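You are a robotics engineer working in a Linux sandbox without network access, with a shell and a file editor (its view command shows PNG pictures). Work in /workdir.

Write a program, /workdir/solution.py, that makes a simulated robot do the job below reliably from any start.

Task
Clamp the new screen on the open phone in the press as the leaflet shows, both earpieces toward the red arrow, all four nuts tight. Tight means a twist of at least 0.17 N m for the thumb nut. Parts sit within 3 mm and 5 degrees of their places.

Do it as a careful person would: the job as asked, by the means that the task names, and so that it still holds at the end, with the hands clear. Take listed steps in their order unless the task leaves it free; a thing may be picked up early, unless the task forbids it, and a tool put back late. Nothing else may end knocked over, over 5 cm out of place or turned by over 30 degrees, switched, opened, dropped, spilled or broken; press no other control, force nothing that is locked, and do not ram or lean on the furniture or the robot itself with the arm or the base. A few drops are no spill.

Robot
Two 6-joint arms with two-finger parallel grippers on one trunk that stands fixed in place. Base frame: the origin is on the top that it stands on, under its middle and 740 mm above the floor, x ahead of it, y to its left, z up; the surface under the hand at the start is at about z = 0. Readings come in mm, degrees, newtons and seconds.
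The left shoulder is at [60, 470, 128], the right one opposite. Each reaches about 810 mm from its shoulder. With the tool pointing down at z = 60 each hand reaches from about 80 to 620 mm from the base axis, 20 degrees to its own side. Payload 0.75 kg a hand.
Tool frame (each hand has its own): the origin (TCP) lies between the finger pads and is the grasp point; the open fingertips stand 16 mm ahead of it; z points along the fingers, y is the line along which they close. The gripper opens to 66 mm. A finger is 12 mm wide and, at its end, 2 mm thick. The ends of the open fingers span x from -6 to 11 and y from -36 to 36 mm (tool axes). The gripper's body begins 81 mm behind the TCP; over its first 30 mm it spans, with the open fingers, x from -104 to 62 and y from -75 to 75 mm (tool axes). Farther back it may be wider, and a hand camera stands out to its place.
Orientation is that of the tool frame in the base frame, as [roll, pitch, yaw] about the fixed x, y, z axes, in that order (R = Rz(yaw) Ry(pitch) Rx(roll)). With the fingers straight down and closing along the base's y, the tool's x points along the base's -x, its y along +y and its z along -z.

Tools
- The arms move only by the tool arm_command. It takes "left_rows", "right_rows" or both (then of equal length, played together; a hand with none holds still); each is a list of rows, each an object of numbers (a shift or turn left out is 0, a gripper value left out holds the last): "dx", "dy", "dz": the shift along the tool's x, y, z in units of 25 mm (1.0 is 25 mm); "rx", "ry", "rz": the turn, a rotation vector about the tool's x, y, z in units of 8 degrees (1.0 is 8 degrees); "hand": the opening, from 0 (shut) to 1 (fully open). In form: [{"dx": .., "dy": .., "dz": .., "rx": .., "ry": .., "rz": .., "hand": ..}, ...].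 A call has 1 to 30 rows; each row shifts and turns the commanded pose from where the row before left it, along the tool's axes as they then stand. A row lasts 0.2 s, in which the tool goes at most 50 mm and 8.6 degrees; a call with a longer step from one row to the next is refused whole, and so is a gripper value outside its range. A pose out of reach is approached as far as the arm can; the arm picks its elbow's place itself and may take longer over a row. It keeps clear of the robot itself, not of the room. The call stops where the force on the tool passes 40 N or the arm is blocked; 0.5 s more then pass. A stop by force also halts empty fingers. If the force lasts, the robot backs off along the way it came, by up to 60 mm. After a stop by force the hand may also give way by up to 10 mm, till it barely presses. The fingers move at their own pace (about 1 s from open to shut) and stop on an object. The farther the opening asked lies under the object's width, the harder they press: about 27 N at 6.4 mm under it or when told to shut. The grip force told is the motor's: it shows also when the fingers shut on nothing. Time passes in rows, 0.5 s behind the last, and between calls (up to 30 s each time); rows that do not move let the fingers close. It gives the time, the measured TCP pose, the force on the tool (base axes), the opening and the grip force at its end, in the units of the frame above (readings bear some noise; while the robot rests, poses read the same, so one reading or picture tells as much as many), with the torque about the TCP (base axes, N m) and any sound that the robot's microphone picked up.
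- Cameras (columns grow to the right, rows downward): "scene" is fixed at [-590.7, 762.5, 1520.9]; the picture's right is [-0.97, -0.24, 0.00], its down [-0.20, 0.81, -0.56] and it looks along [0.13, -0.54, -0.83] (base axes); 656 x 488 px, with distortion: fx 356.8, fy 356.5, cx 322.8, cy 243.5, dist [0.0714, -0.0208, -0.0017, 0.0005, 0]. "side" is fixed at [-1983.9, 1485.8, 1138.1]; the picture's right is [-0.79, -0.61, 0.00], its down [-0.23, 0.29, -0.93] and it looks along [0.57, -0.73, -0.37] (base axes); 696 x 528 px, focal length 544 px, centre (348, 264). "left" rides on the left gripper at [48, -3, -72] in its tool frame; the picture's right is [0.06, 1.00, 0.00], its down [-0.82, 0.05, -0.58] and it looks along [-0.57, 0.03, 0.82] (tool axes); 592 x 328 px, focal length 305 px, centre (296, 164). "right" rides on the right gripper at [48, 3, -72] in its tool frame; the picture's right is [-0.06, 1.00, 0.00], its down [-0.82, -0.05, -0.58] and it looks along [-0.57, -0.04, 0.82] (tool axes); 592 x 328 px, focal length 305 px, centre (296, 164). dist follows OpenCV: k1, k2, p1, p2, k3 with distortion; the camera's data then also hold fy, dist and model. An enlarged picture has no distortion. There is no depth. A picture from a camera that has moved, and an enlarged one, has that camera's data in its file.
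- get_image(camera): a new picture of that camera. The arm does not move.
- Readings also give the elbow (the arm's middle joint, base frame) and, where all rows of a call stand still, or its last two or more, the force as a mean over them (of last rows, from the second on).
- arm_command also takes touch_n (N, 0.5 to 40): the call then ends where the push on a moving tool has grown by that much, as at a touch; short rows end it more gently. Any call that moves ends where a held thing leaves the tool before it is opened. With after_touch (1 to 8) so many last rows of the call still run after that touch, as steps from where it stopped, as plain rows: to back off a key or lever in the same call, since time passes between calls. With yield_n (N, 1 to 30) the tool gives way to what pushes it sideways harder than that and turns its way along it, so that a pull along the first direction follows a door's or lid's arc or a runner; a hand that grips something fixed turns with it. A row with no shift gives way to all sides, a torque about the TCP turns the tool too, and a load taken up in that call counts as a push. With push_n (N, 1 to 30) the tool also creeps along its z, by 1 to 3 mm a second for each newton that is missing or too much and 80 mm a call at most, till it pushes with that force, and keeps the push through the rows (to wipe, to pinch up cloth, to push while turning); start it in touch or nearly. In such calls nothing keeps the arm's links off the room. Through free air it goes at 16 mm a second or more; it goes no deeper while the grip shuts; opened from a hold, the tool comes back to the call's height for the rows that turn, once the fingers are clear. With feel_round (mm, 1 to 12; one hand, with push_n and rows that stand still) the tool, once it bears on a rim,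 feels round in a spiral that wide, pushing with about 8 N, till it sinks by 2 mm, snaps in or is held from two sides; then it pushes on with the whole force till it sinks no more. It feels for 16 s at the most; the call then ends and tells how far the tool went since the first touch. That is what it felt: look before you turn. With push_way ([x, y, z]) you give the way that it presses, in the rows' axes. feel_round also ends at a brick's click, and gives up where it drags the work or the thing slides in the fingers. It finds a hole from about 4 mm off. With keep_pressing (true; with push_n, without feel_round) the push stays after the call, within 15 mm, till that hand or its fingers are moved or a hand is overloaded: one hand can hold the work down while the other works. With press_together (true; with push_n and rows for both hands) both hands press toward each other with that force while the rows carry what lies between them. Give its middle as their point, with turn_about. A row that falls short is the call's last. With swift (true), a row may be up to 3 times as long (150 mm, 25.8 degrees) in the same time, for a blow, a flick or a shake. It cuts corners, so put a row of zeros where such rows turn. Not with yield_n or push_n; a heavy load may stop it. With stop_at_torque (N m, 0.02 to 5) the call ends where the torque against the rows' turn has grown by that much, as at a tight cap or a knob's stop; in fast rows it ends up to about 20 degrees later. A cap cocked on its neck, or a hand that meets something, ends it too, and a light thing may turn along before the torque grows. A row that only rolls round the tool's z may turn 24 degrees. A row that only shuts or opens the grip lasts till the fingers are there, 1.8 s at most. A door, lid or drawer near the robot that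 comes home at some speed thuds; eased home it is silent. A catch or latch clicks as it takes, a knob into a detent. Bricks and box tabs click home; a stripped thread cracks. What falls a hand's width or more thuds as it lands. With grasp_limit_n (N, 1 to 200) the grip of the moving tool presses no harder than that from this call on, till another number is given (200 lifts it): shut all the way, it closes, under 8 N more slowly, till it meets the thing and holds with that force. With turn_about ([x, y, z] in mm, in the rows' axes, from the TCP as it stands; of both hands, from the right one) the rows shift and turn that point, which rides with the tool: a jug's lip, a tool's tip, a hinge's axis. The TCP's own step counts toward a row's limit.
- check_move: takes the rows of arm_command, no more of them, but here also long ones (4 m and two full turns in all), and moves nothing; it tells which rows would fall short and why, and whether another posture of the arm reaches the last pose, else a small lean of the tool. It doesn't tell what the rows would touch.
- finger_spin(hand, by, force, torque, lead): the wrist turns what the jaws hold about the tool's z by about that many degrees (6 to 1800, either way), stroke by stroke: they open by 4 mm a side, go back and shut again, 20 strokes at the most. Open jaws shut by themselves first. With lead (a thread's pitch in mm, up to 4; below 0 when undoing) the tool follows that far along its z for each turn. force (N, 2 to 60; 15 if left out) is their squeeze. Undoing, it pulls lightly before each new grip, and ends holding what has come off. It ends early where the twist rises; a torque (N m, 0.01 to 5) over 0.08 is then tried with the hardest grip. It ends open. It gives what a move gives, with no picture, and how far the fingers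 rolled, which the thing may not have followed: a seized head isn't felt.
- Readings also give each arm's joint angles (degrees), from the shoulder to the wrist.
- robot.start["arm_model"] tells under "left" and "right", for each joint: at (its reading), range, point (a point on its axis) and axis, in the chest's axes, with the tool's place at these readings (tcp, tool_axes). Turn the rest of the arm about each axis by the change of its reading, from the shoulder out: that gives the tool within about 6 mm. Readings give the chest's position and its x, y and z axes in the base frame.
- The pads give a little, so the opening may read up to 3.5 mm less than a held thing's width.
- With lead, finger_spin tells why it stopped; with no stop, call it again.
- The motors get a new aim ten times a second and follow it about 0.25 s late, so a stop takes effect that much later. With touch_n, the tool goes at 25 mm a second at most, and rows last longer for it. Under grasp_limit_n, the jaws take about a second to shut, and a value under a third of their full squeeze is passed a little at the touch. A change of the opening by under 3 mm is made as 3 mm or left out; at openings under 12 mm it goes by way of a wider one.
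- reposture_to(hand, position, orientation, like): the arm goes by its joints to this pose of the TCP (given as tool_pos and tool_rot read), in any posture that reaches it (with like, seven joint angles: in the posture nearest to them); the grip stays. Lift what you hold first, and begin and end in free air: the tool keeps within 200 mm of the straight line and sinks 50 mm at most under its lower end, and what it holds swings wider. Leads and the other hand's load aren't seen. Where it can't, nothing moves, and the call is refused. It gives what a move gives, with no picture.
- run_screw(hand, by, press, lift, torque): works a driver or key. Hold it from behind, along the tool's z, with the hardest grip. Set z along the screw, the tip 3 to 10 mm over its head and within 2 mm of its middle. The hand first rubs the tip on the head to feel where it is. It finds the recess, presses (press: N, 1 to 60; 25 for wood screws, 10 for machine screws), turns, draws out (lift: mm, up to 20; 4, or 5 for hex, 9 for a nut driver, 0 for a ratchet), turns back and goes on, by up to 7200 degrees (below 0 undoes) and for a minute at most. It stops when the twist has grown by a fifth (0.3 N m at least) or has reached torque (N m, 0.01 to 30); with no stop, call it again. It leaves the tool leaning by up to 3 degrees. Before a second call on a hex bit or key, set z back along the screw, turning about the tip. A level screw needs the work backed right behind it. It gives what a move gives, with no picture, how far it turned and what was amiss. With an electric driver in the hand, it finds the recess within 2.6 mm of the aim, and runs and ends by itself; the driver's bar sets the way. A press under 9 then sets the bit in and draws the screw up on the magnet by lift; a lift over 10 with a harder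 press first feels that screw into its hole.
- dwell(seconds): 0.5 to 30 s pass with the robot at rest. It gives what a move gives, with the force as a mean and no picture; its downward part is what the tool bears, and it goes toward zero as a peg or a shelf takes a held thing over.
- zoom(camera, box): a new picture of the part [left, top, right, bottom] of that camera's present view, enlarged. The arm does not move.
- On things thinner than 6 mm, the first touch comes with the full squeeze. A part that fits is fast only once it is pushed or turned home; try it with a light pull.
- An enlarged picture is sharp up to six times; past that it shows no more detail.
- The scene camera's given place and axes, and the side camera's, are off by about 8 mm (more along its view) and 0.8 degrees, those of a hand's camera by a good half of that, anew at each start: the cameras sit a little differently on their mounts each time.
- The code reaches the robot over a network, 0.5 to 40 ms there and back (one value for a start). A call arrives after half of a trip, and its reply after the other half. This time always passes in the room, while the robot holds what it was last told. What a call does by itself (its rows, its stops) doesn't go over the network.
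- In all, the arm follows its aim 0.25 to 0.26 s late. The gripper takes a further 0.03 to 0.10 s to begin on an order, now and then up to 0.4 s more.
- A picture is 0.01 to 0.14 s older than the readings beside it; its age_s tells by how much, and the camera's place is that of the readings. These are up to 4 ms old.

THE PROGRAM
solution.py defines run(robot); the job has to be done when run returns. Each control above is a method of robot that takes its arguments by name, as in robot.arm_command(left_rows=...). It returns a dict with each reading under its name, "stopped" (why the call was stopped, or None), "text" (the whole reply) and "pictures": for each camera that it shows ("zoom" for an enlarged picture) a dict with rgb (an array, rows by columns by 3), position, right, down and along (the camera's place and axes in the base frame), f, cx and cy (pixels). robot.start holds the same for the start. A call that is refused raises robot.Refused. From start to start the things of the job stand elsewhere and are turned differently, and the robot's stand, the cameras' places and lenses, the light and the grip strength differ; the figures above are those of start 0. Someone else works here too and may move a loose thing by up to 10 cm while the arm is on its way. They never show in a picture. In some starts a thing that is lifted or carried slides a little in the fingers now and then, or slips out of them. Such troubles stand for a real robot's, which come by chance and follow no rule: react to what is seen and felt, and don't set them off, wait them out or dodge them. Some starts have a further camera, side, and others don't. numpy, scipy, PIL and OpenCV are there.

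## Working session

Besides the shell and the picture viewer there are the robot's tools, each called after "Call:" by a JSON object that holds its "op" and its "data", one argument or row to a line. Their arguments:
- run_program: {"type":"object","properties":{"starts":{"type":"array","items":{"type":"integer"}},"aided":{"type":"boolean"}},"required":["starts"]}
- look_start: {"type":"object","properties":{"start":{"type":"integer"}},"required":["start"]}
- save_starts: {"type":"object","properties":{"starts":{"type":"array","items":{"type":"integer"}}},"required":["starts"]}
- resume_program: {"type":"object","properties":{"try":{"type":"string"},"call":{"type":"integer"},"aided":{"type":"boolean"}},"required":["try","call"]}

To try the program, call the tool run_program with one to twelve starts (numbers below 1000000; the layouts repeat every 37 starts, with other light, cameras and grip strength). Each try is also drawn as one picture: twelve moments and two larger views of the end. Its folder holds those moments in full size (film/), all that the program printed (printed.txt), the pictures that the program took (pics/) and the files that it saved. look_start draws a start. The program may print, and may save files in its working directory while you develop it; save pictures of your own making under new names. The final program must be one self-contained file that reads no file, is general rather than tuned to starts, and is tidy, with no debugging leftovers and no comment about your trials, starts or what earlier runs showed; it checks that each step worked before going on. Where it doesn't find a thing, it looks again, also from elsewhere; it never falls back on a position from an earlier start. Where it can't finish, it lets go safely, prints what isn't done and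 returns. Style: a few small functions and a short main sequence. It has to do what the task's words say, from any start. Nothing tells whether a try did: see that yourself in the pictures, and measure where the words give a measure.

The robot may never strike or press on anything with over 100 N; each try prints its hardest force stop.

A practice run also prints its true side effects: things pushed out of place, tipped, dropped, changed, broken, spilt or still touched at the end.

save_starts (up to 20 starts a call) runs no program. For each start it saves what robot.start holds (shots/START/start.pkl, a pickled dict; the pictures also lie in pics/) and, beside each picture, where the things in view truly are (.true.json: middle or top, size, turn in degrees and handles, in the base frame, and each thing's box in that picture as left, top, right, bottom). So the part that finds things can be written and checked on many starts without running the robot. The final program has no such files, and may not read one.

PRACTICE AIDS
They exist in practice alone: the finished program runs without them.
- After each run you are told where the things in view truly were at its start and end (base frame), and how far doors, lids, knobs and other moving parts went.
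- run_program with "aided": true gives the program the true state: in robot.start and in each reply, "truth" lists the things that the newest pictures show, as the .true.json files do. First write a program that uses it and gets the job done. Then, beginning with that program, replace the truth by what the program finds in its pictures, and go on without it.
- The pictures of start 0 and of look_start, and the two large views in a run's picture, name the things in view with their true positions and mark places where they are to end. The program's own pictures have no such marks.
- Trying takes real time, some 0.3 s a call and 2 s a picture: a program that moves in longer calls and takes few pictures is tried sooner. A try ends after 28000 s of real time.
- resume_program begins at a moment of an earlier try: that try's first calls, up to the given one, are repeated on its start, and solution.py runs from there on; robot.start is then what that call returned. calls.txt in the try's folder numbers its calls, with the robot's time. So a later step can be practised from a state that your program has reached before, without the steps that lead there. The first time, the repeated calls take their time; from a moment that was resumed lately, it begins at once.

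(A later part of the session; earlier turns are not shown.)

Call:
{"op": "run_program", "data": {
  "starts": [72,73,58,64,37,63,48,49,70,59,61,38],
  "aided": false
}}

```text
start 72: the program ran to its end; ended at 2424 s after 2364 calls; force stops 0; side effects: none; picture: runs/032_start72/film.png
truly, at the start (base frame, mm): press bed middle [260.0, 377.0, 18.0], turned -1.0 degrees; open phone middle [180.0, 264.0, 18.0], turned -90.0 degrees; new screen middle [258.0, 264.0, 15.0], turned -90.0 degrees; press pad middle [336.0, 264.0, 18.0], turned -90.0 degrees; pressure plate middle [45.0, -124.0, 4.0], turned -39.0 degrees; guide pin middle [348.0, -124.0, 26.0], turned 90.0 degrees; guide pin middle [348.0, -162.0, 26.0], turned 90.0 degrees; guide pin middle [348.0, -200.0, 26.0], turned 90.0 degrees; guide pin middle [348.0, -238.0, 26.0], turned 90.0 degrees; clamp bar middle [299.0, -342.0, 5.0], turned -149.0 degrees; clamp bar middle [519.0, -210.0, 5.0], turned 85.0 degrees; thumb nut middle [171.0, -242.0, 7.0], turned -51.0 degrees; thumb nut middle [268.0, -119.0, 7.0], turned -170.0 degrees; thumb nut middle [358.0, -320.0, 7.0], turned -113.0 degrees; thumb nut middle [53.0, -148.0, 15.0], turned 78.0 degrees; leaflet middle [481.0, 93.0, 133.0], turned -90.0 degrees
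truly, at the end (base frame, mm): press bed middle [217.0, 43.0, 21.0], turned -90.0 degrees; open phone middle [218.0, 43.0, 29.0], turned -90.0 degrees; new screen middle [218.0, 43.0, 35.0], turned -90.0 degrees; press pad middle [218.0, 43.0, 40.0], turned -90.0 degrees; pressure plate middle [218.0, 45.0, 48.0], turned 90.0 degrees; clamp bar middle [218.0, 82.0, 57.0], turned -89.0 degrees; clamp bar middle [217.0, 6.0, 57.0], turned -89.0 degrees; thumb nut middle [185.0, 82.0, 69.0], turned -140.0 degrees; thumb nut middle [251.0, 6.0, 69.0], turned -123.0 degrees; thumb nut middle [251.0, 82.0, 69.0], turned 114.0 degrees; thumb nut middle [185.0, 6.0, 69.0], turned 30.0 degrees; leaflet middle [481.0, 93.0, 133.0], turned -90.0 degrees

start 73: the program ran to its end; ended at 2756 s after 2757 calls; force stops 0; side effects: none; picture: runs/032_start73/film.png
truly, at the start (base frame, mm): press bed middle [208.0, 274.0, 18.0], turned 0.0 degrees; open phone middle [130.0, 164.0, 18.0], turned -90.0 degrees; new screen middle [208.0, 164.0, 15.0], turned -90.0 degrees; press pad middle [286.0, 164.0, 18.0], turned -90.0 degrees; pressure plate middle [-93.0, -138.0, 4.0], turned 130.0 degrees; guide pin middle [298.0, -224.0, 26.0], turned 90.0 degrees; guide pin middle [298.0, -262.0, 26.0], turned 90.0 degrees; guide pin middle [298.0, -300.0, 26.0], turned 90.0 degrees; guide pin middle [298.0, -338.0, 26.0], turned 90.0 degrees; clamp bar middle [240.0, -8.0, 5.0], turned -2.0 degrees; clamp bar middle [446.0, -346.0, 5.0], turned -113.0 degrees; leaflet middle [437.0, -56.0, 133.0], turned -90.0 degrees
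truly, at the end (base frame, mm): press bed middle [169.0, -56.0, 21.0], turned -90.0 degrees; open phone middle [168.0, -57.0, 29.0], turned -89.0 degrees; new screen middle [168.0, -58.0, 34.0], turned -89.0 degrees; press pad middle [168.0, -56.0, 40.0], turned -90.0 degrees; pressure plate middle [167.0, -55.0, 48.0], turned 90.0 degrees; clamp bar middle [167.0, -18.0, 57.0], turned 89.0 degrees; clamp bar middle [168.0, -94.0, 57.0], turned 90.0 degrees; thumb nut middle [135.0, -18.0, 68.0], turned -170.0 degrees; thumb nut middle [201.0, -18.0, 68.0], turned 148.0 degrees; thumb nut middle [201.0, -94.0, 69.0], turned 88.0 degrees; leaflet middle [437.0, -56.0, 133.0], turned -90.0 degrees

start 58: the program ran to its end; ended at 2659 s after 2624 calls; force stops 0; side effects: none; picture: runs/032_start58/film.png
truly, at the start (base frame, mm): press bed middle [258.0, 324.0, 18.0], turned 0.0 degrees; open phone middle [180.0, 214.0, 18.0], turned -90.0 degrees; new screen middle [258.0, 214.0, 15.0], turned -90.0 degrees; press pad middle [336.0, 214.0, 18.0], turned -90.0 degrees; pressure plate middle [200.0, -229.0, 4.0], turned -169.0 degrees; guide pin middle [348.0, -174.0, 26.0], turned 90.0 degrees; guide pin middle [348.0, -212.0, 26.0], turned 90.0 degrees; guide pin middle [348.0, -250.0, 26.0], turned 90.0 degrees; guide pin middle [348.0, -288.0, 26.0], turned 90.0 degrees; clamp bar middle [104.0, -16.0, 5.0], turned -82.0 degrees; clamp bar middle [340.0, -384.0, 5.0], turned -62.0 degrees; thumb nut middle [164.0, -153.0, 7.0], turned -174.0 degrees; thumb nut middle [210.0, -356.0, 7.0], turned -172.0 degrees; thumb nut middle [305.0, -27.0, 7.0], turned -37.0 degrees; thumb nut middle [248.0, -225.0, 15.0], turned 33.0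 degrees; leaflet middle [485.0, 40.0, 133.0], turned -90.0 degrees
truly, at the end (base frame, mm): press bed middle [218.0, -6.0, 21.0], turned -90.0 degrees; open phone middle [219.0, -5.0, 29.0], turned -90.0 degrees; new screen middle [218.0, -7.0, 34.0], turned -89.0 degrees; press pad middle [218.0, -8.0, 40.0], turned -89.0 degrees; pressure plate middle [218.0, -9.0, 48.0], turned -91.0 degrees; guide pin middle [203.0, 61.0, 28.0], turned 90.0 degrees; guide pin middle [233.0, 61.0, 28.0], turned 121.0 degrees; guide pin middle [233.0, -74.0, 28.0], turned 111.0 degrees; guide pin middle [204.0, -74.0, 28.0], turned 135.0 degrees; clamp bar middle [218.0, -45.0, 56.0], turned -90.0 degrees; clamp bar middle [218.0, 32.0, 56.0], turned -90.0 degrees; thumb nut middle [251.0, -44.0, 68.0], turned 6.0 degrees; thumb nut middle [251.0, 32.0, 68.0], turned 77.0 degrees; thumb nut middle [185.0, 32.0, 68.0], turned -147.0 degrees; thumb nut middle [185.0, -44.0, 68.0], turned -132.0 degrees

start 64: the program ran to its end; ended at 2425 s after 2364 calls; force stops 0; side effects: none; picture: runs/032_start64/film.png
truly, at the start (base frame, mm): press bed middle [308.0, 324.0, 18.0], turned 0.0 degrees; open phone middle [230.0, 214.0, 18.0], turned -90.0 degrees; new screen middle [308.0, 214.0, 15.0], turned -90.0 degrees; press pad middle [386.0, 214.0, 18.0], turned -90.0 degrees; pressure plate middle [231.0, -315.0, 4.0], turned -70.0 degrees; guide pin middle [398.0, -174.0, 26.0], turned 90.0 degrees; guide pin middle [398.0, -212.0, 26.0], turned 90.0 degrees; guide pin middle [398.0, -250.0, 26.0], turned 90.0 degrees; guide pin middle [398.0, -288.0, 26.0], turned 90.0 degrees; clamp bar middle [518.0, -335.0, 5.0], turned 136.0 degrees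; clamp bar middle [77.0, -144.0, 5.0], turned 155.0 degrees; thumb nut middle [254.0, -255.0, 12.0], turned -63.0 degrees; thumb nut middle [378.0, 90.0, 7.0], turned 33.0 degrees; thumb nut middle [402.0, 10.0, 7.0], turned 167.0 degrees; thumb nut middle [187.0, -96.0, 7.0], turned -94.0 degrees; leaflet middle [537.0, -6.0, 133.0], turned -90.0 degrees
truly, at the end (base frame, mm): press bed middle [268.0, -7.0, 21.0], turned -90.0 degrees; open phone middle [268.0, -7.0, 29.0], turned -89.0 degrees; new screen middle [268.0, -9.0, 35.0], turned -89.0 degrees; press pad middle [267.0, -9.0, 40.0], turned -90.0 degrees; pressure plate middle [267.0, -6.0, 48.0], turned -90.0 degrees; guide pin middle [254.0, 61.0, 28.0], turned 120.0 degrees; guide pin middle [283.0, 61.0, 28.0], turned 149.0 degrees; clamp bar middle [269.0, 31.0, 57.0], turned 90.0 degrees; clamp bar middle [268.0, -45.0, 57.0], turned 90.0 degrees; thumb nut middle [301.0, -44.0, 69.0], turned -29.0 degrees; thumb nut middle [235.0, 32.0, 69.0], turned -125.0 degrees; thumb nut middle [301.0, 32.0, 69.0], turned 56.0 degrees; thumb nut middle [235.0, -44.0, 69.0], turned -74.0 degrees

start 37: the program ran to its end; ended at 3079 s after 3049 calls; force stops 0; side effects: none; picture: runs/032_start37/film.png
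truly, at the start (base frame, mm): press bed middle [272.0, 272.0, 18.0], turned 0.0 degrees; open phone middle [180.0, 164.0, 18.0], turned -90.0 degrees; new screen middle [258.0, 164.0, 15.0], turned -90.0 degrees; press pad middle [336.0, 164.0, 18.0], turned -90.0 degrees; pressure plate middle [246.0, -491.0, 4.0], turned 143.0 degrees; guide pin middle [348.0, -224.0, 26.0], turned 90.0 degrees; guide pin middle [348.0, -262.0, 26.0], turned 90.0 degrees; guide pin middle [348.0, -300.0, 26.0], turned 90.0 degrees; guide pin middle [348.0, -338.0, 26.0], turned 90.0 degrees; clamp bar middle [95.0, -113.0, 5.0], turned -93.0 degrees; clamp bar middle [195.0, -362.0, 5.0], turned -63.0 degrees; thumb nut middle [339.0, -104.0, 7.0], turned 99.0 degrees; thumb nut middle [297.0, -463.0, 12.0], turned -33.0 degrees; thumb nut middle [413.0, -319.0, 7.0], turned -62.0 degrees; thumb nut middle [393.0, -412.0, 7.0], turned 10.0 degrees; leaflet middle [487.0, -56.0, 133.0], turned -90.0 degrees
truly, at the end (base frame, mm): press bed middle [218.0, -56.0, 21.0], turned -90.0 degrees; open phone middle [218.0, -56.0, 29.0], turned -90.0 degrees; new screen middle [218.0, -56.0, 34.0], turned -90.0 degrees; press pad middle [218.0, -57.0, 40.0], turned -90.0 degrees; pressure plate middle [219.0, -55.0, 48.0], turned -90.0 degrees; guide pin middle [204.0, 11.0, 28.0], turned 150.0 degrees; guide pin middle [233.0, 11.0, 28.0], turned 150.0 degrees; clamp bar middle [219.0, -94.0, 57.0], turned 90.0 degrees; clamp bar middle [218.0, -18.0, 57.0], turned -90.0 degrees; thumb nut middle [185.0, -94.0, 68.0], turned -26.0 degrees; thumb nut middle [251.0, -94.0, 68.0], turned 35.0 degrees; thumb nut middle [251.0, -18.0, 68.0], turned 31.0 degrees; thumb nut middle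 [185.0, -18.0, 68.0], turned -119.0 degrees

start 63: the program ran to its end; ended at 3610 s after 3537 calls; force stops 7, the hardest at 50 N; side effects: none; picture: runs/032_start63/film.png
truly, at the start (base frame, mm): press bed middle [408.0, 274.0, 18.0], turned 0.0 degrees; open phone middle [330.0, 164.0, 18.0], turned -90.0 degrees; new screen middle [408.0, 164.0, 15.0], turned -90.0 degrees; press pad middle [486.0, 164.0, 18.0], turned -90.0 degrees; pressure plate middle [175.0, -47.0, 4.0], turned -63.0 degrees; guide pin middle [498.0, -224.0, 26.0], turned 90.0 degrees; clamp bar middle [163.0, -266.0, 5.0], turned -167.0 degrees; clamp bar middle [589.0, -350.0, 5.0], turned 78.0 degrees; thumb nut middle [425.0, -454.0, 7.0], turned -70.0 degrees; leaflet middle [637.0, -56.0, 133.0], turned -90.0 degrees
truly, at the end (base frame, mm): press bed middle [368.0, -56.0, 21.0], turned -90.0 degrees; open phone middle [369.0, -57.0, 29.0], turned -90.0 degrees; new screen middle [368.0, -58.0, 34.0], turned -90.0 degrees; press pad middle [368.0, -57.0, 40.0], turned -90.0 degrees; pressure plate middle [368.0, -56.0, 48.0], turned -90.0 degrees; guide pin middle [382.0, -124.0, 28.0], turned 117.0 degrees; clamp bar middle [368.0, -94.0, 56.0], turned 89.0 degrees; clamp bar middle [369.0, -18.0, 57.0], turned -89.0 degrees; thumb nut middle [401.0, -94.0, 68.0], turned -93.0 degrees

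start 48: the program ran to its end; ended at 3223 s after 3284 calls; force stops 0; side effects: none; picture: runs/032_start48/film.png
truly, at the start (base frame, mm): press bed middle [258.0, 274.0, 18.0], turned 0.0 degrees; open phone middle [180.0, 164.0, 18.0], turned -90.0 degrees; new screen middle [260.0, 162.0, 15.0], turned -91.0 degrees; press pad middle [336.0, 164.0, 18.0], turned -90.0 degrees; pressure plate middle [187.0, -199.0, 4.0], turned -171.0 degrees; guide pin middle [348.0, -224.0, 26.0], turned 90.0 degrees; guide pin middle [348.0, -262.0, 26.0], turned 90.0 degrees; guide pin middle [348.0, -300.0, 26.0], turned 90.0 degrees; guide pin middle [348.0, -338.0, 26.0], turned 90.0 degrees; clamp bar middle [240.0, -324.0, 5.0], turned -26.0 degrees; clamp bar middle [186.0, -425.0, 5.0], turned 0.0 degrees; thumb nut middle [386.0, -296.0, 7.0], turned -143.0 degrees; thumb nut middle [309.0, -443.0, 7.0], turned -123.0 degrees; thumb nut middle [48.0, -171.0, 7.0], turned 63.0 degrees; leaflet middle [487.0, -56.0, 133.0], turned -90.0 degrees
truly, at the end (base frame, mm): press bed middle [218.0, -57.0, 21.0], turned -90.0 degrees; open phone middle [218.0, -56.0, 29.0], turned -90.0 degrees; new screen middle [219.0, -57.0, 35.0], turned -90.0 degrees; press pad middle [218.0, -57.0, 40.0], turned -89.0 degrees; pressure plate middle [218.0, -55.0, 48.0], turned -91.0 degrees; clamp bar middle [217.0, -94.0, 57.0], turned -91.0 degrees; clamp bar middle [219.0, -17.0, 57.0], turned -90.0 degrees; thumb nut middle [251.0, -94.0, 69.0], turned 98.0 degrees; thumb nut middle [251.0, -18.0, 69.0], turned 162.0 degrees; thumb nut middle [185.0, -18.0, 69.0], turned -63.0 degrees

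start 49: the program ran to its end; ended at 2377 s after 2347 calls; force stops 0; side effects: none; picture: runs/032_start49/film.png
truly, at the start (base frame, mm): press bed middle [253.0, 327.0, 18.0], turned -6.0 degrees; open phone middle [181.0, 211.0, 18.0], turned -90.0 degrees; new screen middle [258.0, 214.0, 15.0], turned -90.0 degrees; press pad middle [336.0, 214.0, 18.0], turned -90.0 degrees; pressure plate middle [53.0, -124.0, 4.0], turned -134.0 degrees; guide pin middle [348.0, -174.0, 26.0], turned 90.0 degrees; guide pin middle [348.0, -212.0, 26.0], turned 90.0 degrees; guide pin middle [348.0, -250.0, 26.0], turned 90.0 degrees; guide pin middle [348.0, -288.0, 26.0], turned 90.0 degrees; clamp bar middle [306.0, 7.0, 5.0], turned 0.0 degrees; clamp bar middle [499.0, -308.0, 5.0], turned -165.0 degrees; thumb nut middle [352.0, -112.0, 7.0], turned -114.0 degrees; thumb nut middle [163.0, -237.0, 7.0], turned 12.0 degrees; thumb nut middle [186.0, -378.0, 7.0], turned 79.0 degrees; leaflet middle [487.0, -6.0, 133.0], turned -90.0 degrees
truly, at the end (base frame, mm): press bed middle [217.0, -7.0, 21.0], turned -90.0 degrees; open phone middle [218.0, -6.0, 29.0], turned -90.0 degrees; new screen middle [218.0, -7.0, 35.0], turned -89.0 degrees; press pad middle [218.0, -6.0, 40.0], turned -90.0 degrees; pressure plate middle [218.0, -4.0, 48.0], turned -90.0 degrees; guide pin middle [204.0, -73.0, 28.0], turned 150.0 degrees; clamp bar middle [218.0, -44.0, 57.0], turned -90.0 degrees; clamp bar middle [218.0, 32.0, 57.0], turned -89.0 degrees; thumb nut middle [185.0, -44.0, 69.0], turned 92.0 degrees; thumb nut middle [185.0, 32.0, 69.0], turned 139.0 degrees; thumb nut middle [251.0, -44.0, 69.0], turned 7.0 degrees; thumb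 nut middle [251.0, 32.0, 69.0], turned 12.0 degrees

start 70: the program ran to its end; ended at 3248 s after 3236 calls; force stops 0; side effects: none; picture: runs/032_start70/film.png
truly, at the start (base frame, mm): press bed middle [358.0, 324.0, 18.0], turned 0.0 degrees; open phone middle [280.0, 214.0, 18.0], turned -90.0 degrees; new screen middle [358.0, 214.0, 15.0], turned -90.0 degrees; press pad middle [436.0, 214.0, 18.0], turned -90.0 degrees; pressure plate middle [164.0, -73.0, 4.0], turned 74.0 degrees; guide pin middle [448.0, -174.0, 26.0], turned 90.0 degrees; guide pin middle [448.0, -212.0, 26.0], turned 90.0 degrees; guide pin middle [448.0, -250.0, 26.0], turned 90.0 degrees; guide pin middle [448.0, -288.0, 26.0], turned 90.0 degrees; clamp bar middle [539.0, -280.0, 5.0], turned -114.0 degrees; clamp bar middle [398.0, -360.0, 5.0], turned -52.0 degrees; thumb nut middle [323.0, -405.0, 7.0], turned -1.0 degrees; thumb nut middle [237.0, -271.0, 7.0], turned 119.0 degrees; thumb nut middle [288.0, -259.0, 7.0], turned 128.0 degrees; thumb nut middle [436.0, -105.0, 7.0], turned -85.0 degrees; leaflet middle [580.0, -15.0, 133.0], turned -90.0 degrees
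truly, at the end (base frame, mm): press bed middle [318.0, -6.0, 21.0], turned -90.0 degrees; open phone middle [319.0, -7.0, 29.0], turned -90.0 degrees; new screen middle [319.0, -7.0, 34.0], turned -90.0 degrees; press pad middle [319.0, -7.0, 40.0], turned -90.0 degrees; pressure plate middle [319.0, -5.0, 48.0], turned 90.0 degrees; guide pin middle [304.0, 61.0, 28.0], turned 120.0 degrees; guide pin middle [333.0, 61.0, 28.0], turned 60.0 degrees; guide pin middle [332.0, -73.0, 28.0], turned 90.0 degrees; guide pin middle [303.0, -73.0, 28.0], turned 92.0 degrees; clamp bar middle [318.0, 31.0, 57.0], turned 90.0 degrees; clamp bar middle [319.0, -44.0, 57.0], turned -90.0 degrees; thumb nut middle [351.0, 32.0, 68.0], turned -109.0 degrees; thumb nut middle [285.0, 32.0, 68.0], turned -4.0 degrees; thumb nut middle [285.0, -44.0, 68.0], turned -30.0 degrees; thumb nut middle [351.0, -44.0, 68.0], turned 113.0 degrees

start 59: the program ran to its end; ended at 3509 s after 3558 calls; force stops 0; side effects: none; picture: runs/032_start59/film.png
truly, at the start (base frame, mm): press bed middle [237.0, 379.0, 17.0], turned -4.0 degrees; open phone middle [130.0, 264.0, 18.0], turned -90.0 degrees; new screen middle [208.0, 264.0, 15.0], turned -90.0 degrees; press pad middle [288.0, 265.0, 18.0], turned -92.0 degrees; pressure plate middle [-34.0, -146.0, 4.0], turned 68.0 degrees; clamp bar middle [121.0, -262.0, 5.0], turned -86.0 degrees; clamp bar middle [330.0, -314.0, 5.0], turned 112.0 degrees; thumb nut middle [-53.0, -133.0, 15.0], turned -175.0 degrees; thumb nut middle [60.0, -133.0, 7.0], turned -56.0 degrees; leaflet middle [431.0, 58.0, 133.0], turned -90.0 degrees
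truly, at the end (base frame, mm): press bed middle [168.0, 44.0, 21.0], turned -90.0 degrees; open phone middle [168.0, 44.0, 29.0], turned -90.0 degrees; new screen middle [168.0, 44.0, 34.0], turned -89.0 degrees; press pad middle [168.0, 44.0, 40.0], turned -90.0 degrees; pressure plate middle [168.0, 46.0, 48.0], turned -90.0 degrees; guide pin middle [154.0, 112.0, 28.0], turned 90.0 degrees; guide pin middle [182.0, 111.0, 28.0], turned 89.0 degrees; clamp bar middle [168.0, 7.0, 57.0], turned -90.0 degrees; clamp bar middle [169.0, 82.0, 57.0], turned 91.0 degrees; thumb nut middle [201.0, 82.0, 68.0], turned -94.0 degrees; thumb nut middle [135.0, 82.0, 68.0], turned 123.0 degrees; thumb nut middle [201.0, 6.0, 68.0], turned 152.0 degrees; leaflet middle [431.0, 58.0, 133.0], turned -90.0 degrees
Not done: each nut was tightened, but they do not all stay tight.

start 61: the program ran to its end; ended at 2736 s after 2736 calls; force stops 0; side effects: none; picture: runs/032_start61/film.png
truly, at the start (base frame, mm): press bed middle [309.0, 372.0, 18.0], turned 1.0 degrees; open phone middle [230.0, 264.0, 18.0], turned -90.0 degrees; new screen middle [308.0, 264.0, 15.0], turned -90.0 degrees; press pad middle [386.0, 264.0, 18.0], turned -90.0 degrees; pressure plate middle [98.0, -160.0, 4.0], turned 176.0 degrees; guide pin middle [398.0, -124.0, 26.0], turned 90.0 degrees; guide pin middle [398.0, -162.0, 26.0], turned 90.0 degrees; guide pin middle [398.0, -200.0, 26.0], turned 90.0 degrees; guide pin middle [398.0, -238.0, 26.0], turned 90.0 degrees; clamp bar middle [160.0, -229.0, 5.0], turned 77.0 degrees; clamp bar middle [134.0, 33.0, 5.0], turned -52.0 degrees; thumb nut middle [313.0, -189.0, 7.0], turned -9.0 degrees; thumb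 nut middle [150.0, -153.0, 15.0], turned -27.0 degrees; thumb nut middle [254.0, -122.0, 7.0], turned -145.0 degrees; leaflet middle [520.0, -37.0, 133.0], turned -89.0 degrees
truly, at the end (base frame, mm): press bed middle [268.0, 44.0, 21.0], turned -90.0 degrees; open phone middle [269.0, 44.0, 29.0], turned -90.0 degrees; new screen middle [268.0, 42.0, 34.0], turned -89.0 degrees; press pad middle [268.0, 41.0, 40.0], turned -90.0 degrees; pressure plate middle [268.0, 43.0, 48.0], turned -90.0 degrees; guide pin middle [282.0, -24.0, 28.0], turned 100.0 degrees; guide pin middle [254.0, -24.0, 28.0], turned 108.0 degrees; clamp bar middle [269.0, 82.0, 57.0], turned -90.0 degrees; clamp bar middle [269.0, 5.0, 57.0], turned -90.0 degrees; thumb nut middle [235.0, 82.0, 68.0], turned -100.0 degrees; thumb nut middle [301.0, 82.0, 68.0], turned -159.0 degrees; thumb nut middle [235.0, 6.0, 69.0], turned -165.0 degrees; thumb nut middle [301.0, 6.0, 68.0], turned 90.0 degrees

start 38: the program ran to its end; ended at 3176 s after 3340 calls; force stops 1, the hardest at 40 N; side effects: none; picture: runs/032_start38/film.png
truly, at the start (base frame, mm): press bed middle [404.0, 383.0, 18.0], turned -2.0 degrees; open phone middle [330.0, 264.0, 18.0], turned -90.0 degrees; new screen middle [408.0, 264.0, 15.0], turned -90.0 degrees; press pad middle [486.0, 264.0, 18.0], turned -90.0 degrees; pressure plate middle [355.0, -127.0, 4.0], turned -142.0 degrees; guide pin middle [498.0, -124.0, 26.0], turned 90.0 degrees; guide pin middle [498.0, -162.0, 26.0], turned 90.0 degrees; guide pin middle [498.0, -200.0, 26.0], turned 90.0 degrees; guide pin middle [498.0, -238.0, 26.0], turned 90.0 degrees; clamp bar middle [215.0, -108.0, 5.0], turned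 102.0 degrees; clamp bar middle [248.0, -327.0, 5.0], turned 149.0 degrees; thumb nut middle [247.0, -99.0, 17.0], turned -142.0 degrees; thumb nut middle [433.0, -304.0, 7.0], turned 91.0 degrees; thumb nut middle [493.0, 65.0, 7.0], turned 109.0 degrees; thumb nut middle [451.0, -68.0, 7.0], turned 179.0 degrees; leaflet middle [628.0, 54.0, 133.0], turned -90.0 degrees
truly, at the end (base frame, mm): press bed middle [368.0, 43.0, 21.0], turned -90.0 degrees; open phone middle [368.0, 43.0, 29.0], turned -89.0 degrees; new screen middle [369.0, 44.0, 35.0], turned -90.0 degrees; press pad middle [367.0, 43.0, 40.0], turned -90.0 degrees; pressure plate middle [368.0, 45.0, 48.0], turned -91.0 degrees; guide pin middle [354.0, 112.0, 28.0], turned 120.0 degrees; guide pin middle [383.0, 111.0, 28.0], turned 90.0 degrees; guide pin middle [354.0, -23.0, 28.0], turned 106.0 degrees; guide pin middle [383.0, -23.0, 28.0], turned 75.0 degrees; clamp bar middle [369.0, 82.0, 57.0], turned -90.0 degrees; clamp bar middle [368.0, 6.0, 57.0], turned 89.0 degrees; thumb nut middle [401.0, 82.0, 69.0], turned 130.0 degrees; thumb nut middle [401.0, 6.0, 69.0], turned 111.0 degrees; thumb nut middle [335.0, 82.0, 69.0], turned -59.0 degrees; thumb nut middle [335.0, 6.0, 69.0], turned 156.0 degrees
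Not done: each nut was tightened, but they do not all stay tight.
```

```bash
cd /workdir/runs; for s in 72 73 58 64 37 63 48 49 70 59 61 38; do echo "=== $s"; grep -E "TROUBLE|STOP|PROVE|FINISHED|Not done|ROUND" 032_start$s/out.txt | grep -v "^FORCE\|TEXT" | cut -c1-170; done
```

```text
=== 72
ROUND 0
ROUND 1
ROUND 2
ROUND 3
ROUND 4
PROVE C 0.16 turned 40  1986.8
PROVE A 0.23 turned 11 JAMMED 2014.2
PROVE B 0.15 turned 7 JAMMED 2106.8
PROVE D 0.16 turned 20  2217.1
ROUND 5
PROVE C 0.33 turned -5  2237.8
PROVE A 0.24 turned 8  2265.4
PROVE B 0.14 turned 31  2290.7
PROVE D 0.19 turned 21  2313.0
ROUND 6
PROVE C 0.27 turned 8  2333.6
PROVE A 0.25 turned 8  2354.5
PROVE B 0.26 turned 17  2376.8
PROVE D 0.27 turned 19  2405.6
FINISHED
=== 73
ROUND 0
ROUND 1
ROUND 2
ROUND 3
ROUND 4
PROVE C 0.13 turned 7 JAMMED 2033.3
PROVE A 0.23 turned 16  2135.7
PROVE B 0.15 turned 9 JAMMED 2164.3
PROVE D 0.17 turned 28  2268.3
ROUND 5
PROVE C 0.28 turned 8  2288.8
PROVE A 0.27 turned 3  2308.2
PROVE B 0.19 turned 31  2332.1
PROVE D 0.21 turned 23  2355.6
ROUND 6
PROVE C 0.28 turned 3  2376.0
PROVE A 0.24 turned 7  2396.2
PROVE B 0.25 turned 16  2418.2
PROVE D 0.22 turned 12 JAMMED 2439.6
ROUND 7
PROVE C 0.30 turned -5  2519.0
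PROVE A 0.23 turned 9  2539.8
PROVE B 0.30 turned 4  2559.4
PROVE D 0.22 turned -0 JAMMED 2578.2
ROUND 8
PROVE C 0.28 turned 20  2677.9
PROVE A 0.25 turned 16  2699.7
PROVE B 0.27 turned -1  2718.3
PROVE D 0.25 turned 4  2738.1
FINISHED
=== 58
STOP stopped in row 12 (right hand): the held thing left the tool; the commanded pose is now th [217.1   -0.31 118.75] [ 72.  29.  69.  -1.  82. -22.] 623.5
TROUBLE the pressure plate slipped out of the fingers 623.5
ROUND 0
ROUND 1
ROUND 2
ROUND 3
ROUND 4
PROVE C 0.20 turned 8 JAMMED 1888.5
PROVE A 0.13 turned 20  2012.3
PROVE B 0.12 turned 46  2045.7
PROVE D 0.07 turned 46  2092.8
ROUND 5
PROVE C 0.29 turned 7  2120.3
PROVE A 0.21 turned 11 JAMMED 2149.5
PROVE B 0.15 turned 6 JAMMED 2252.1
PROVE D 0.20 turned 15 JAMMED 2358.9
ROUND 6
PROVE C 0.32 turned -5  2464.4
PROVE A 0.28 turned 24  2487.6
PROVE B 0.19 turned 28  2511.1
PROVE D 0.22 turned 21  2540.4
ROUND 7
PROVE C 0.23 turned 20  2565.2
PROVE A 0.27 turned 7  2586.2
PROVE B 0.26 turned 7  2613.7
PROVE D 0.26 turned 8  2640.6
FINISHED
=== 64
ROUND 0
ROUND 1
ROUND 2
ROUND 3
ROUND 4
PROVE C 0.32 turned 11  2060.1
PROVE A 0.25 turned 19  2089.1
PROVE B 0.10 turned 10 JAMMED 2109.8
PROVE D 0.13 turned 33  2204.8
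ROUND 5
PROVE C 0.34 turned -5  2222.9
PROVE A 0.28 turned 11  2250.9
PROVE B 0.16 turned 42  2276.4
PROVE D 0.20 turned 22  2307.1
ROUND 6
PROVE C 0.35 turned 3  2326.9
PROVE A 0.30 turned -1  2357.3
PROVE B 0.26 turned 3  2379.4
PROVE D 0.26 turned 11  2406.8
FINISHED
=== 37
ROUND 0
ROUND 1
ROUND 2
ROUND 3
ROUND 4
PROVE C 0.18 turned 22  1917.0
PROVE A 0.20 turned 22  1940.5
PROVE B 0.14 turned 47  1974.7
PROVE D 0.13 turned 30  2007.9
ROUND 5
PROVE C 0.23 turned 3 JAMMED 2029.3
PROVE A 0.22 turned 13 JAMMED 2133.2
PROVE B 0.21 turned -0 JAMMED 2236.8
PROVE D 0.21 turned -5 JAMMED 2341.3
ROUND 6
PROVE C 0.20 turned 6 JAMMED 2426.7
PROVE A 0.18 turned 28  2532.2
PROVE B 0.22 turned 11 JAMMED 2575.8
PROVE D 0.24 turned 10  2680.6
ROUND 7
PROVE C 0.29 turned 3  2700.3
PROVE A 0.26 turned 16  2722.5
PROVE B 0.22 turned 20  2753.0
PROVE D 0.25 turned 9  2783.7
ROUND 8
PROVE C 0.28 turned -4  2802.7
PROVE A 0.35 turned -1  2828.8
PROVE B 0.22 turned 4 JAMMED 2856.9
PROVE D 0.28 turned 3  2962.5
ROUND 9
PROVE C 0.26 turned 5  2982.4
PROVE A 0.30 turned 11  3010.9
PROVE B 0.28 turned 7  3032.2
PROVE D 0.25 turned 11  3060.9
FINISHED
=== 63
STOP stopped in row 4 (left hand): the held thing left the tool; the commanded pose is now the  [414.51 167.16 119.21] [-35.  17.  89. -13.  66.  63.] 574.6
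TROUBLE the screen slipped out of the fingers 574.6
TROUBLE the thumb nut is not where it was 922.1
STOP stopped in row 5 (right hand): the held thing left the tool; the commanded pose is now the [ 588.15 -349.67  102.45] [ 17.  30.  71. -11.  66.  35.] 1025.1
TROUBLE the clamp bar slipped out of the fingers 1025.1
TROUBLE the thumb nut is not where it was 1578.6
TROUBLE the thumb nut is not where it was 1665.5
STOP stopped in row 8 (right hand): the force on the tool passed its limit at 40 N (the reading [404.32 -20.5   85.07] [54. 50. 38. -2. 92. -5.] 1974.5
ROUND 0
ROUND 1
STOP stopped in row 1 (right hand): the force on the tool passed its limit at 40 N (the reading [404.83 -19.66  82.5 ] [54. 50. 39. -3. 91. 68.] 2236.3
ROUND 2
ROUND 3
STOP stopped in row 1 (right hand): the force on the tool passed its limit at 40 N (the reading [404.75 -19.75  81.43] [54. 50. 38. -3. 92. 33.] 2497.5
ROUND 4
PROVE C 0.21 turned 8 JAMMED 2539.7
PROVE A 0.17 turned 36  2638.7
PROVE B 0.17 turned 11 JAMMED 2661.5
STOP stopped in row 8 (right hand): the force on the tool passed its limit at 43 N (the reading [410.85 -36.64  75.5 ] [ 53.  50.  40.  -4.  93. -19.] 2688.5
STOP stopped (right hand): the force on the tool passed its limit at 50 N (the readings are fro [405.57 -38.52  81.93] [53. 50. 39. -4. 95.  5.] 2690.5
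STOP stopped in row 1 (right hand): the force on the tool passed its limit at 40 N (the reading [402.52 -20.16  78.12] [54. 50. 39. -2. 91. 44.] 2748.5
PROVE D 0.14 turned 8 JAMMED 2782.0
ROUND 5
PROVE C 0.23 turned 25  2876.2
PROVE A 0.19 turned 20  2899.1
PROVE B 0.23 turned 12 JAMMED 2921.0
PROVE D 0.23 turned 9 JAMMED 3043.6
ROUND 6
PROVE C 0.25 turned 12  3138.5
PROVE A 0.20 turned 7 JAMMED 3159.0
PROVE B 0.27 turned 7  3253.2
PROVE D 0.22 turned 16  3274.8
ROUND 7
PROVE C 0.25 turned 14  3296.5
PROVE A 0.21 turned 10 JAMMED 3317.4
PROVE B 0.29 turned 13  3411.0
PROVE D 0.21 turned 11 JAMMED 3431.9
ROUND 8
PROVE C 0.29 turned -1  3524.3
PROVE A 0.25 turned 3  3544.6
PROVE B 0.28 turned 11  3568.9
PROVE D 0.23 turned 13  3592.7
FINISHED
=== 48
TROUBLE the thumb nut is no longer where it was 868.8
TROUBLE the thumb nut is no longer where it was 1387.7
TROUBLE the thumb nut is no longer where it was 1485.4
TROUBLE the thumb nut is no longer where it was 1584.3
ROUND 0
ROUND 1
ROUND 2
ROUND 3
ROUND 4
PROVE C 0.20 turned 16  2574.1
PROVE A 0.16 turned 23  2610.7
PROVE B 0.12 turned 7 JAMMED 2629.4
PROVE D 0.21 turned 30  2749.9
ROUND 5
PROVE C 0.27 turned 5  2769.8
PROVE A 0.23 turned 17  2798.7
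PROVE B 0.13 turned 46  2833.2
PROVE D 0.20 turned 29  2858.9
ROUND 6
PROVE C 0.32 turned 3  2878.3
PROVE A 0.23 turned 9 JAMMED 2905.8
PROVE B 0.23 turned 9 JAMMED 3011.6
PROVE D 0.33 turned -1  3110.4
ROUND 7
PROVE C 0.37 turned -5  3128.4
PROVE A 0.28 turned 11  3156.7
PROVE B 0.30 turned 7  3185.4
PROVE D 0.26 turned 3  3205.0
FINISHED
=== 49
STOP stopped in row 6 (left hand): the held thing left the tool; the commanded pose is now the  [216.26  -2.51 112.74] [-74.  31.  67.   4.  81.  17.] 482.2
TROUBLE the screen slipped out of the fingers 482.2
ROUND 0
ROUND 1
ROUND 2
ROUND 3
ROUND 4
PROVE C 0.18 turned 45  1811.5
PROVE A 0.15 turned 10 JAMMED 1839.0
PROVE B 0.18 turned 4 JAMMED 1949.0
PROVE D 0.15 turned 28  2050.8
ROUND 5
PROVE C 0.23 turned 20  2077.7
PROVE A 0.30 turned 11  2101.3
PROVE B 0.25 turned 30  2132.6
PROVE D 0.17 turned 21  2163.4
ROUND 6
PROVE C 0.27 turned -9  2180.9
PROVE A 0.28 turned -0  2206.6
PROVE B 0.22 turned 27  2230.0
PROVE D 0.18 turned 17  2260.2
ROUND 7
PROVE C 0.28 turned 11  2280.8
PROVE A 0.23 turned 8  2304.2
PROVE B 0.28 turned 8  2332.2
PROVE D 0.28 turned 8  2359.1
FINISHED
=== 70
TROUBLE the clamp bar does not go into its place 816.5
TROUBLE the clamp bar is no longer where it was 923.9
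ROUND 0
ROUND 1
ROUND 2
ROUND 3
ROUND 4
PROVE C 0.12 turned 39  2353.2
PROVE A 0.19 turned 19  2381.2
PROVE B 0.12 turned 15 JAMMED 2401.0
PROVE D 0.13 turned 37  2505.9
ROUND 5
PROVE C 0.22 turned -1 JAMMED 2528.0
PROVE A 0.19 turned 31  2630.2
PROVE B 0.17 turned 22  2652.3
PROVE D 0.23 turned 12  2681.3
ROUND 6
PROVE C 0.26 turned 3  2701.7
PROVE A 0.33 turned -0  2732.1
PROVE B 0.20 turned 20  2757.1
PROVE D 0.23 turned 24  2791.9
ROUND 7
PROVE C 0.26 turned 11  2814.2
PROVE A 0.22 turned 11 JAMMED 2841.4
PROVE B 0.25 turned 15  2939.9
PROVE D 0.28 turned 3  2965.7
ROUND 8
PROVE C 0.28 turned 3  2984.9
PROVE A 0.23 turned 11 JAMMED 3012.1
PROVE B 0.29 turned 7  3088.8
PROVE D 0.29 turned 12  3115.6
ROUND 9
PROVE C 0.27 turned 7  3135.8
PROVE A 0.28 turned -4  3173.9
PROVE B 0.29 turned 11  3205.2
PROVE D 0.27 turned 3  3230.6
FINISHED
=== 59
ROUND 0
ROUND 1
ROUND 2
ROUND 3
ROUND 4
PROVE C 0.07 turned 4 JAMMED 2139.1
PROVE A 0.11 turned 50  2256.9
PROVE B 0.07 turned 8 JAMMED 2277.9
PROVE D 0.11 turned 7 JAMMED 2375.8
ROUND 5
PROVE C 0.19 turned 22  2480.9
PROVE A 0.20 turned 1 JAMMED 2507.1
PROVE B 0.19 turned 25  2594.6
PROVE D 0.19 turned 26  2618.3
ROUND 6
PROVE C 0.27 turned 3  2638.3
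PROVE A 0.22 turned 8 JAMMED 2659.7
PROVE B 0.21 turned 18  2742.7
PROVE D 0.27 turned 16  2773.2
ROUND 7
PROVE C 0.27 turned -5  2799.0
PROVE A 0.29 turned 9  2820.3
PROVE B 0.19 turned 11 JAMMED 2841.5
PROVE D 0.26 turned 16  2933.0
ROUND 8
PROVE C 0.25 turned 13  2961.7
PROVE A 0.20 turned 9 JAMMED 2989.3
PROVE B 0.26 turned 11  3074.1
PROVE D 0.31 turned -0  3099.8
TROUBLE a nut is not on its stud 3104.9
ROUND 8
PROVE C 0.22 turned 3 JAMMED 3207.2
PROVE A 0.24 turned 1  3338.8
PROVE B 0.30 turned -5  3359.6
PROVE D 0.28 turned 12  3383.1
ROUND 9
PROVE C 0.26 turned 15  3412.8
PROVE A 0.21 turned 16  3442.2
PROVE B 0.25 turned 21  3464.7
PROVE D 0.27 turned 3  3490.9
FINISHED
=== 61
ROUND 0
ROUND 1
ROUND 2
ROUND 3
ROUND 4
PROVE C 0.18 turned 9 JAMMED 2054.5
PROVE A 0.17 turned 26  2166.7
PROVE B 0.15 turned 9 JAMMED 2186.3
PROVE D 0.19 turned 32  2292.5
ROUND 5
PROVE C 0.22 turned 13 JAMMED 2322.5
PROVE A 0.23 turned 7 JAMMED 2432.3
PROVE B 0.23 turned 22  2523.9
PROVE D 0.23 turned 17  2545.3
ROUND 6
PROVE C 0.24 turned 11  2565.9
PROVE A 0.19 turned 21  2587.9
PROVE B 0.25 turned 29  2611.9
PROVE D 0.27 turned 4  2634.3
ROUND 7
PROVE C 0.25 turned 4  2656.2
PROVE A 0.24 turned 17  2678.2
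PROVE B 0.29 turned 4  2697.9
PROVE D 0.28 turned 7  2717.7
FINISHED
=== 38
TROUBLE the pressure plate is no longer where it was 637.0
STOP stopped (right hand): the force on the tool passed its limit at 40 N (the readings are fro [368.8    6.    86.54] [56. 49. 40.  2. 91. 54.] 801.3
ROUND 0
ROUND 1
ROUND 2
ROUND 3
ROUND 4
PROVE C 0.24 turned 8  2161.5
PROVE A 0.14 turned 30  2184.5
PROVE B 0.14 turned 67  2213.4
PROVE D 0.17 turned 33  2238.1
STOP stopped in row 2 (left hand): the torque grew by the amount asked; the commanded pose is n [399.43   5.14  86.84] [ -55.   51.   38.    3.   89. -130.] 2252.5
STOP stopped in row 2 (left hand): the torque grew by the amount asked; the commanded pose is n [399.6    6.13  85.6 ] [ -55.   50.   39.    3.   88. -126.] 2270.0
ROUND 5
PROVE C 0.34 turned 12  2294.2
PROVE A 0.18 turned 14 JAMMED 2314.6
PROVE B 0.17 turned 6 JAMMED 2412.8
PROVE D 0.21 turned 20  2513.7
ROUND 6
PROVE C 0.36 turned -4  2531.4
PROVE A 0.22 turned -4 JAMMED 2551.5
PROVE B 0.17 turned 24  2647.8
PROVE D 0.19 turned 11 JAMMED 2671.3
ROUND 7
PROVE C 0.37 turned -9  2776.3
PROVE A 0.24 turned 6  2795.5
PROVE B 0.22 turned 15  2819.4
PROVE D 0.25 turned 4  2843.4
ROUND 8
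PROVE C 0.38 turned -5  2863.8
PROVE A 0.22 turned 8 JAMMED 2883.2
PROVE B 0.25 turned 12  2979.9
PROVE D 0.25 turned 12  3003.2
ROUND 9
PROVE C 0.37 turned 15  3024.9
PROVE A 0.18 turned 15  3045.6
PROVE B 0.23 turned 8 JAMMED 3064.9
PROVE D 0.25 turned 7  3158.2
FINISHED
```

```bash
cd /workdir/dev; cat src/75_nuts.py
```

```text
# ---------------------------------------------------------------- turning the nuts
# The pose of a nut on its stud is reckoned from its turns, with x along a pair of the flats that the fingers hold.
# Twists are as the wrist reads them (N m), with the 0.06 or so of its own friction.

THREAD_PITCH, NUT_OPENING, ACROSS_FLATS = 1, 42, 22.2
FLATS = np.array([flat(yaw=yaw) for yaw in range(0, 360, 45)])
NUT_SET, NUT_NEAR, NUT_HOME = 11.4, 5.9, 5.2  # a nut's top above its stud's: set on, just clear of the bar, and tight
STROKE, WIND_UP, HAND_STIFFNESS = 90, 6, .045  # degrees of a slow stroke; how far the fingers give, and N m per degree
SNUG = .13  # the rise in twist that ends a fast stroke
ROUNDS = [(.2, 1), (.2, 1), (.27, 7), (.34, 7)]  # the twist and the most strokes in the rounds that share out the load
TIGHT, BEARING = .38, .23  # the final twist, and the least that it takes to ease a nut that is tight
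PROOFS = 6  # the most rounds for finding all four so


def height_of(bench, nut):
    return nut.pose[2, 3] - nearest_of(bench.studs, nut.pose)[2, 3]


def roll_range(bench, arm, nut):
    """Between which angles the last joint can roll, from where it is, with the hand above a nut."""
    low, high = arm.links.limits[:, 5] + [14, -10]
    q = arm.joints_for(raised(arm.tool, nut.pose[2, 3] + 6 - arm.tool[2, 3]))
    points, tall = hand_points(NUT_OPENING), bench.tall()
    blocked = [roll for roll in np.arange(low, high, 10)
               if clearance(apply(arm.tool_at(np.r_[q[:5], roll]), points), tall) < 5]
    return (max([low] + [roll + 10 for roll in blocked if roll < q[5]]),
            min([high] + [roll - 10 for roll in blocked if roll >= q[5]]))


def turn_nut(bench, arm, nut, degrees, **limits):
    """False if the twist stopped the turn."""
    before = arm.q[5]
    free = arm.roll(degrees, **limits)
    turned = arm.q[5] - before
    nut.pose = nut.pose @ flat(z=-min(THREAD_PITCH * turned / 360, height_of(bench, nut) - NUT_HOME), yaw=-turned)
    nut.total = getattr(nut, 'total', 0) + turned  #D
    if limits: log('   turn %.0f' % turned, free, 'q6 %.0f' % arm.q[5], 'tq', arm.reply[arm.side + '_ft_torque'][2], 'op', arm.opening, (inv(nut.pose) @ arm.tool @ flat(z=6.4))[:3, 3].round(1), arm.reply[arm.side + '_contact_force'], arm.reply['clock'])
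    return free


def twist_after(bench, arm, nut, degrees):
    turn_nut(bench, arm, nut, degrees)
    TRACE.append(arm.reply[arm.side + '_ft_torque'][2])  #D
    return arm.reply[arm.side + '_ft_torque'][2]


def regrip(arm, nut, low):
    """Open the fingers, roll them back as far as low and shut them on two flats of the nut."""
    for _ in range(4):
        tools = nut.pose @ FLATS @ grip_of(NUT, 0, NUT.bite)
        rolls = arm.joints_for(tools)[:, 5]
        first = np.where(rolls > low, rolls, np.inf).argmin()
        if abs(arm.opening - NUT_OPENING) > 3:
            arm.set_fingers(NUT_OPENING)
        arm.roll(rolls[first] - arm.q[5])
        arm.hover(tools[first], 1.1)
        arm.set_fingers(0)
        log('  regrip', arm.opening, 'q6 %.0f' % arm.q[5])
        nut.seated = abs(arm.opening - NUT.size[1]) < 4.5
        if not nut.seated:
            raise Trouble('the fingers do not find a nut on its stud')
        if arm.opening < ACROSS_FLATS + .8:
            return
        nut.pose = nut.pose @ flat(yaw=17)


def take_hold(arm, nut, low, high):
    """Grip a nut with room for a slow stroke, rolling no farther than that needs."""
    regrip(arm, nut, max(low + 15, min(arm.q[5] - 25, high - STROKE - 45)))


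def reach_for(bench, nut):
    """Take a hand above a nut on its stud; returns the arm and the angles between which it can roll."""
    move = bench.plan(nut, nut.pose[None], 4, bench.arms, True)
    if not move:
        raise Trouble('a nut is out of reach')
    log('SCREW', move.arm.side, nut.pose[:3, 3].round(1), move.arm.reply['clock'])
    bench.travel(move.arm, move.arm.leaned(raised(nut.pose @ move.grip, 20)), NUT_OPENING)
    return move.arm, *roll_range(bench, move.arm, nut)


def check_nut(bench, arm, nut):
    """Let go of a nut and see that it is on its stud; False if not at the height reckoned, which is then corrected."""
    let_go(arm)
    reckoned = nut.pose
    nut.seated = refit(bench, nut, [arm.close_up(nut.points(10))], 2, 1.5) and apart(nut.pose, reckoned) < 4
    if not nut.seated:
        raise Trouble('a nut is not on its stud')
    error = nut.pose[2, 3] - reckoned[2, 3]
    log('  nut', (nut.pose - reckoned)[:3, 3], 'reckoned %.2f' % (reckoned - nearest_of(bench.studs, nut.pose))[2, 3])
    nut.pose = reckoned if abs(error) < 1.6 else raised(reckoned, error)
    return abs(error) < 1.6


def start_nut(bench, arm, place):
    """Turn the nut that the hand has set on a stud into the thread."""
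    nut, arm.load = arm.load, None
    nut.pose, nut.seated = place @ flat(yaw=yaw_of(inv(place) @ arm.tool)), True
    turn_nut(bench, arm, nut, roll_range(bench, arm, nut)[1] - arm.q[5], stop_at_torque=SNUG)
    check_nut(bench, arm, nut)


def spin(bench, nut, *amounts):
    """Spin a nut by each of these angles in turn (below zero: up), or until it is snug."""
    arm, low, high = reach_for(bench, nut)
    for left in amounts:
        for _ in range(20):
            regrip(arm, nut, np.clip(-left / 2 - 22, low, high - 50))
            stroke = np.clip(left, low - arm.q[5], high - arm.q[5])
            left -= stroke
            if not turn_nut(bench, arm, nut, stroke, stop_at_torque=SNUG if stroke > 0 else 1) or abs(left) < 15:
                break
    check_nut(bench, arm, nut)


def bear_down(bench, arm, nut, limit, end):
    """Turn the held nut on in small steps until the twist reads this much; False if the hand rolls up to end first."""
    opening, torque = arm.opening, 0
    for _ in range(40):
        torque = twist_after(bench, arm, nut, np.clip((limit + .08 - torque) / HAND_STIFFNESS, 4, 9))
        stalled = torque > limit or torque > .3 and arm.opening > opening + .6
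        if stalled or arm.q[5] > end - 4:
            break
    log('TQ', 'ABCD'[[s is nearest_of(bench.studs, nut.pose) for s in bench.studs].index(True)], '%.0f' % nut.total, '|', *TRACE, '| op', opening, arm.opening, stalled, limit, arm.reply['clock']); TRACE.clear()
    nut.pose = nut.pose @ flat(yaw=min(torque / HAND_STIFFNESS, WIND_UP))
    return stalled


def tighten(bench, nut, limit, strokes):
    """Turn a nut on until the twist reads this much, in so many slow strokes at most."""
    arm, low, high = reach_for(bench, nut)
    for _ in range(strokes):
        take_hold(arm, nut, low, high)
        if bear_down(bench, arm, nut, limit, min(arm.q[5] + STROKE, high)):
            break
    let_go(arm)


def prove(bench, nut):
    """Ease a nut to feel how hard it bears on its bar, and tighten it; True if it bore hard enough."""
    arm, low, high = reach_for(bench, nut)
    take_hold(arm, nut, low, high)
    start = arm.q[5]
    twist_after(bench, arm, nut, -5)
    bearing = -np.mean([twist_after(bench, arm, nut, -2.2) for _ in range(5)])
    stalled = bear_down(bench, arm, nut, TIGHT, min(start + STROKE, high))
    jammed = bearing < BEARING and arm.q[5] < start + 15
    log('PROVE', 'ABCD'[[s is nearest_of(bench.studs, nut.pose) for s in bench.studs].index(True)], '%.2f' % bearing, 'turned %.0f' % (arm.q[5] - start), 'JAMMED' * bool(jammed), arm.reply['clock'])
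    at_home = check_nut(bench, arm, nut)
    if jammed:  # a nut that binds before it bears goes deeper when it is run down afresh
        spin(bench, nut, -330, 220)
    if jammed or not stalled:
        tighten(bench, nut, TIGHT, 7)
    return at_home and bearing >= BEARING


def tighten_nuts(bench, nuts):
    """Go round the nuts once, as tightening one eases its neighbours; True if all four were found tight."""
    nuts = sorted(nuts, key=lambda nut: np.arctan2(*(nut.middle - bench.press[:3, 3])[:2]))
    log('ROUND', bench.round)
    if bench.round < len(ROUNDS):
        for nut in nuts:
            tighten(bench, nut, *ROUNDS[bench.round])
    elif all([prove(bench, nut) for nut in nuts]):
        return True
    bench.round += 1
    if bench.round == len(ROUNDS) + PROOFS:
        print('Not done: each nut was tightened, but they do not all stay tight.')
        return True
```

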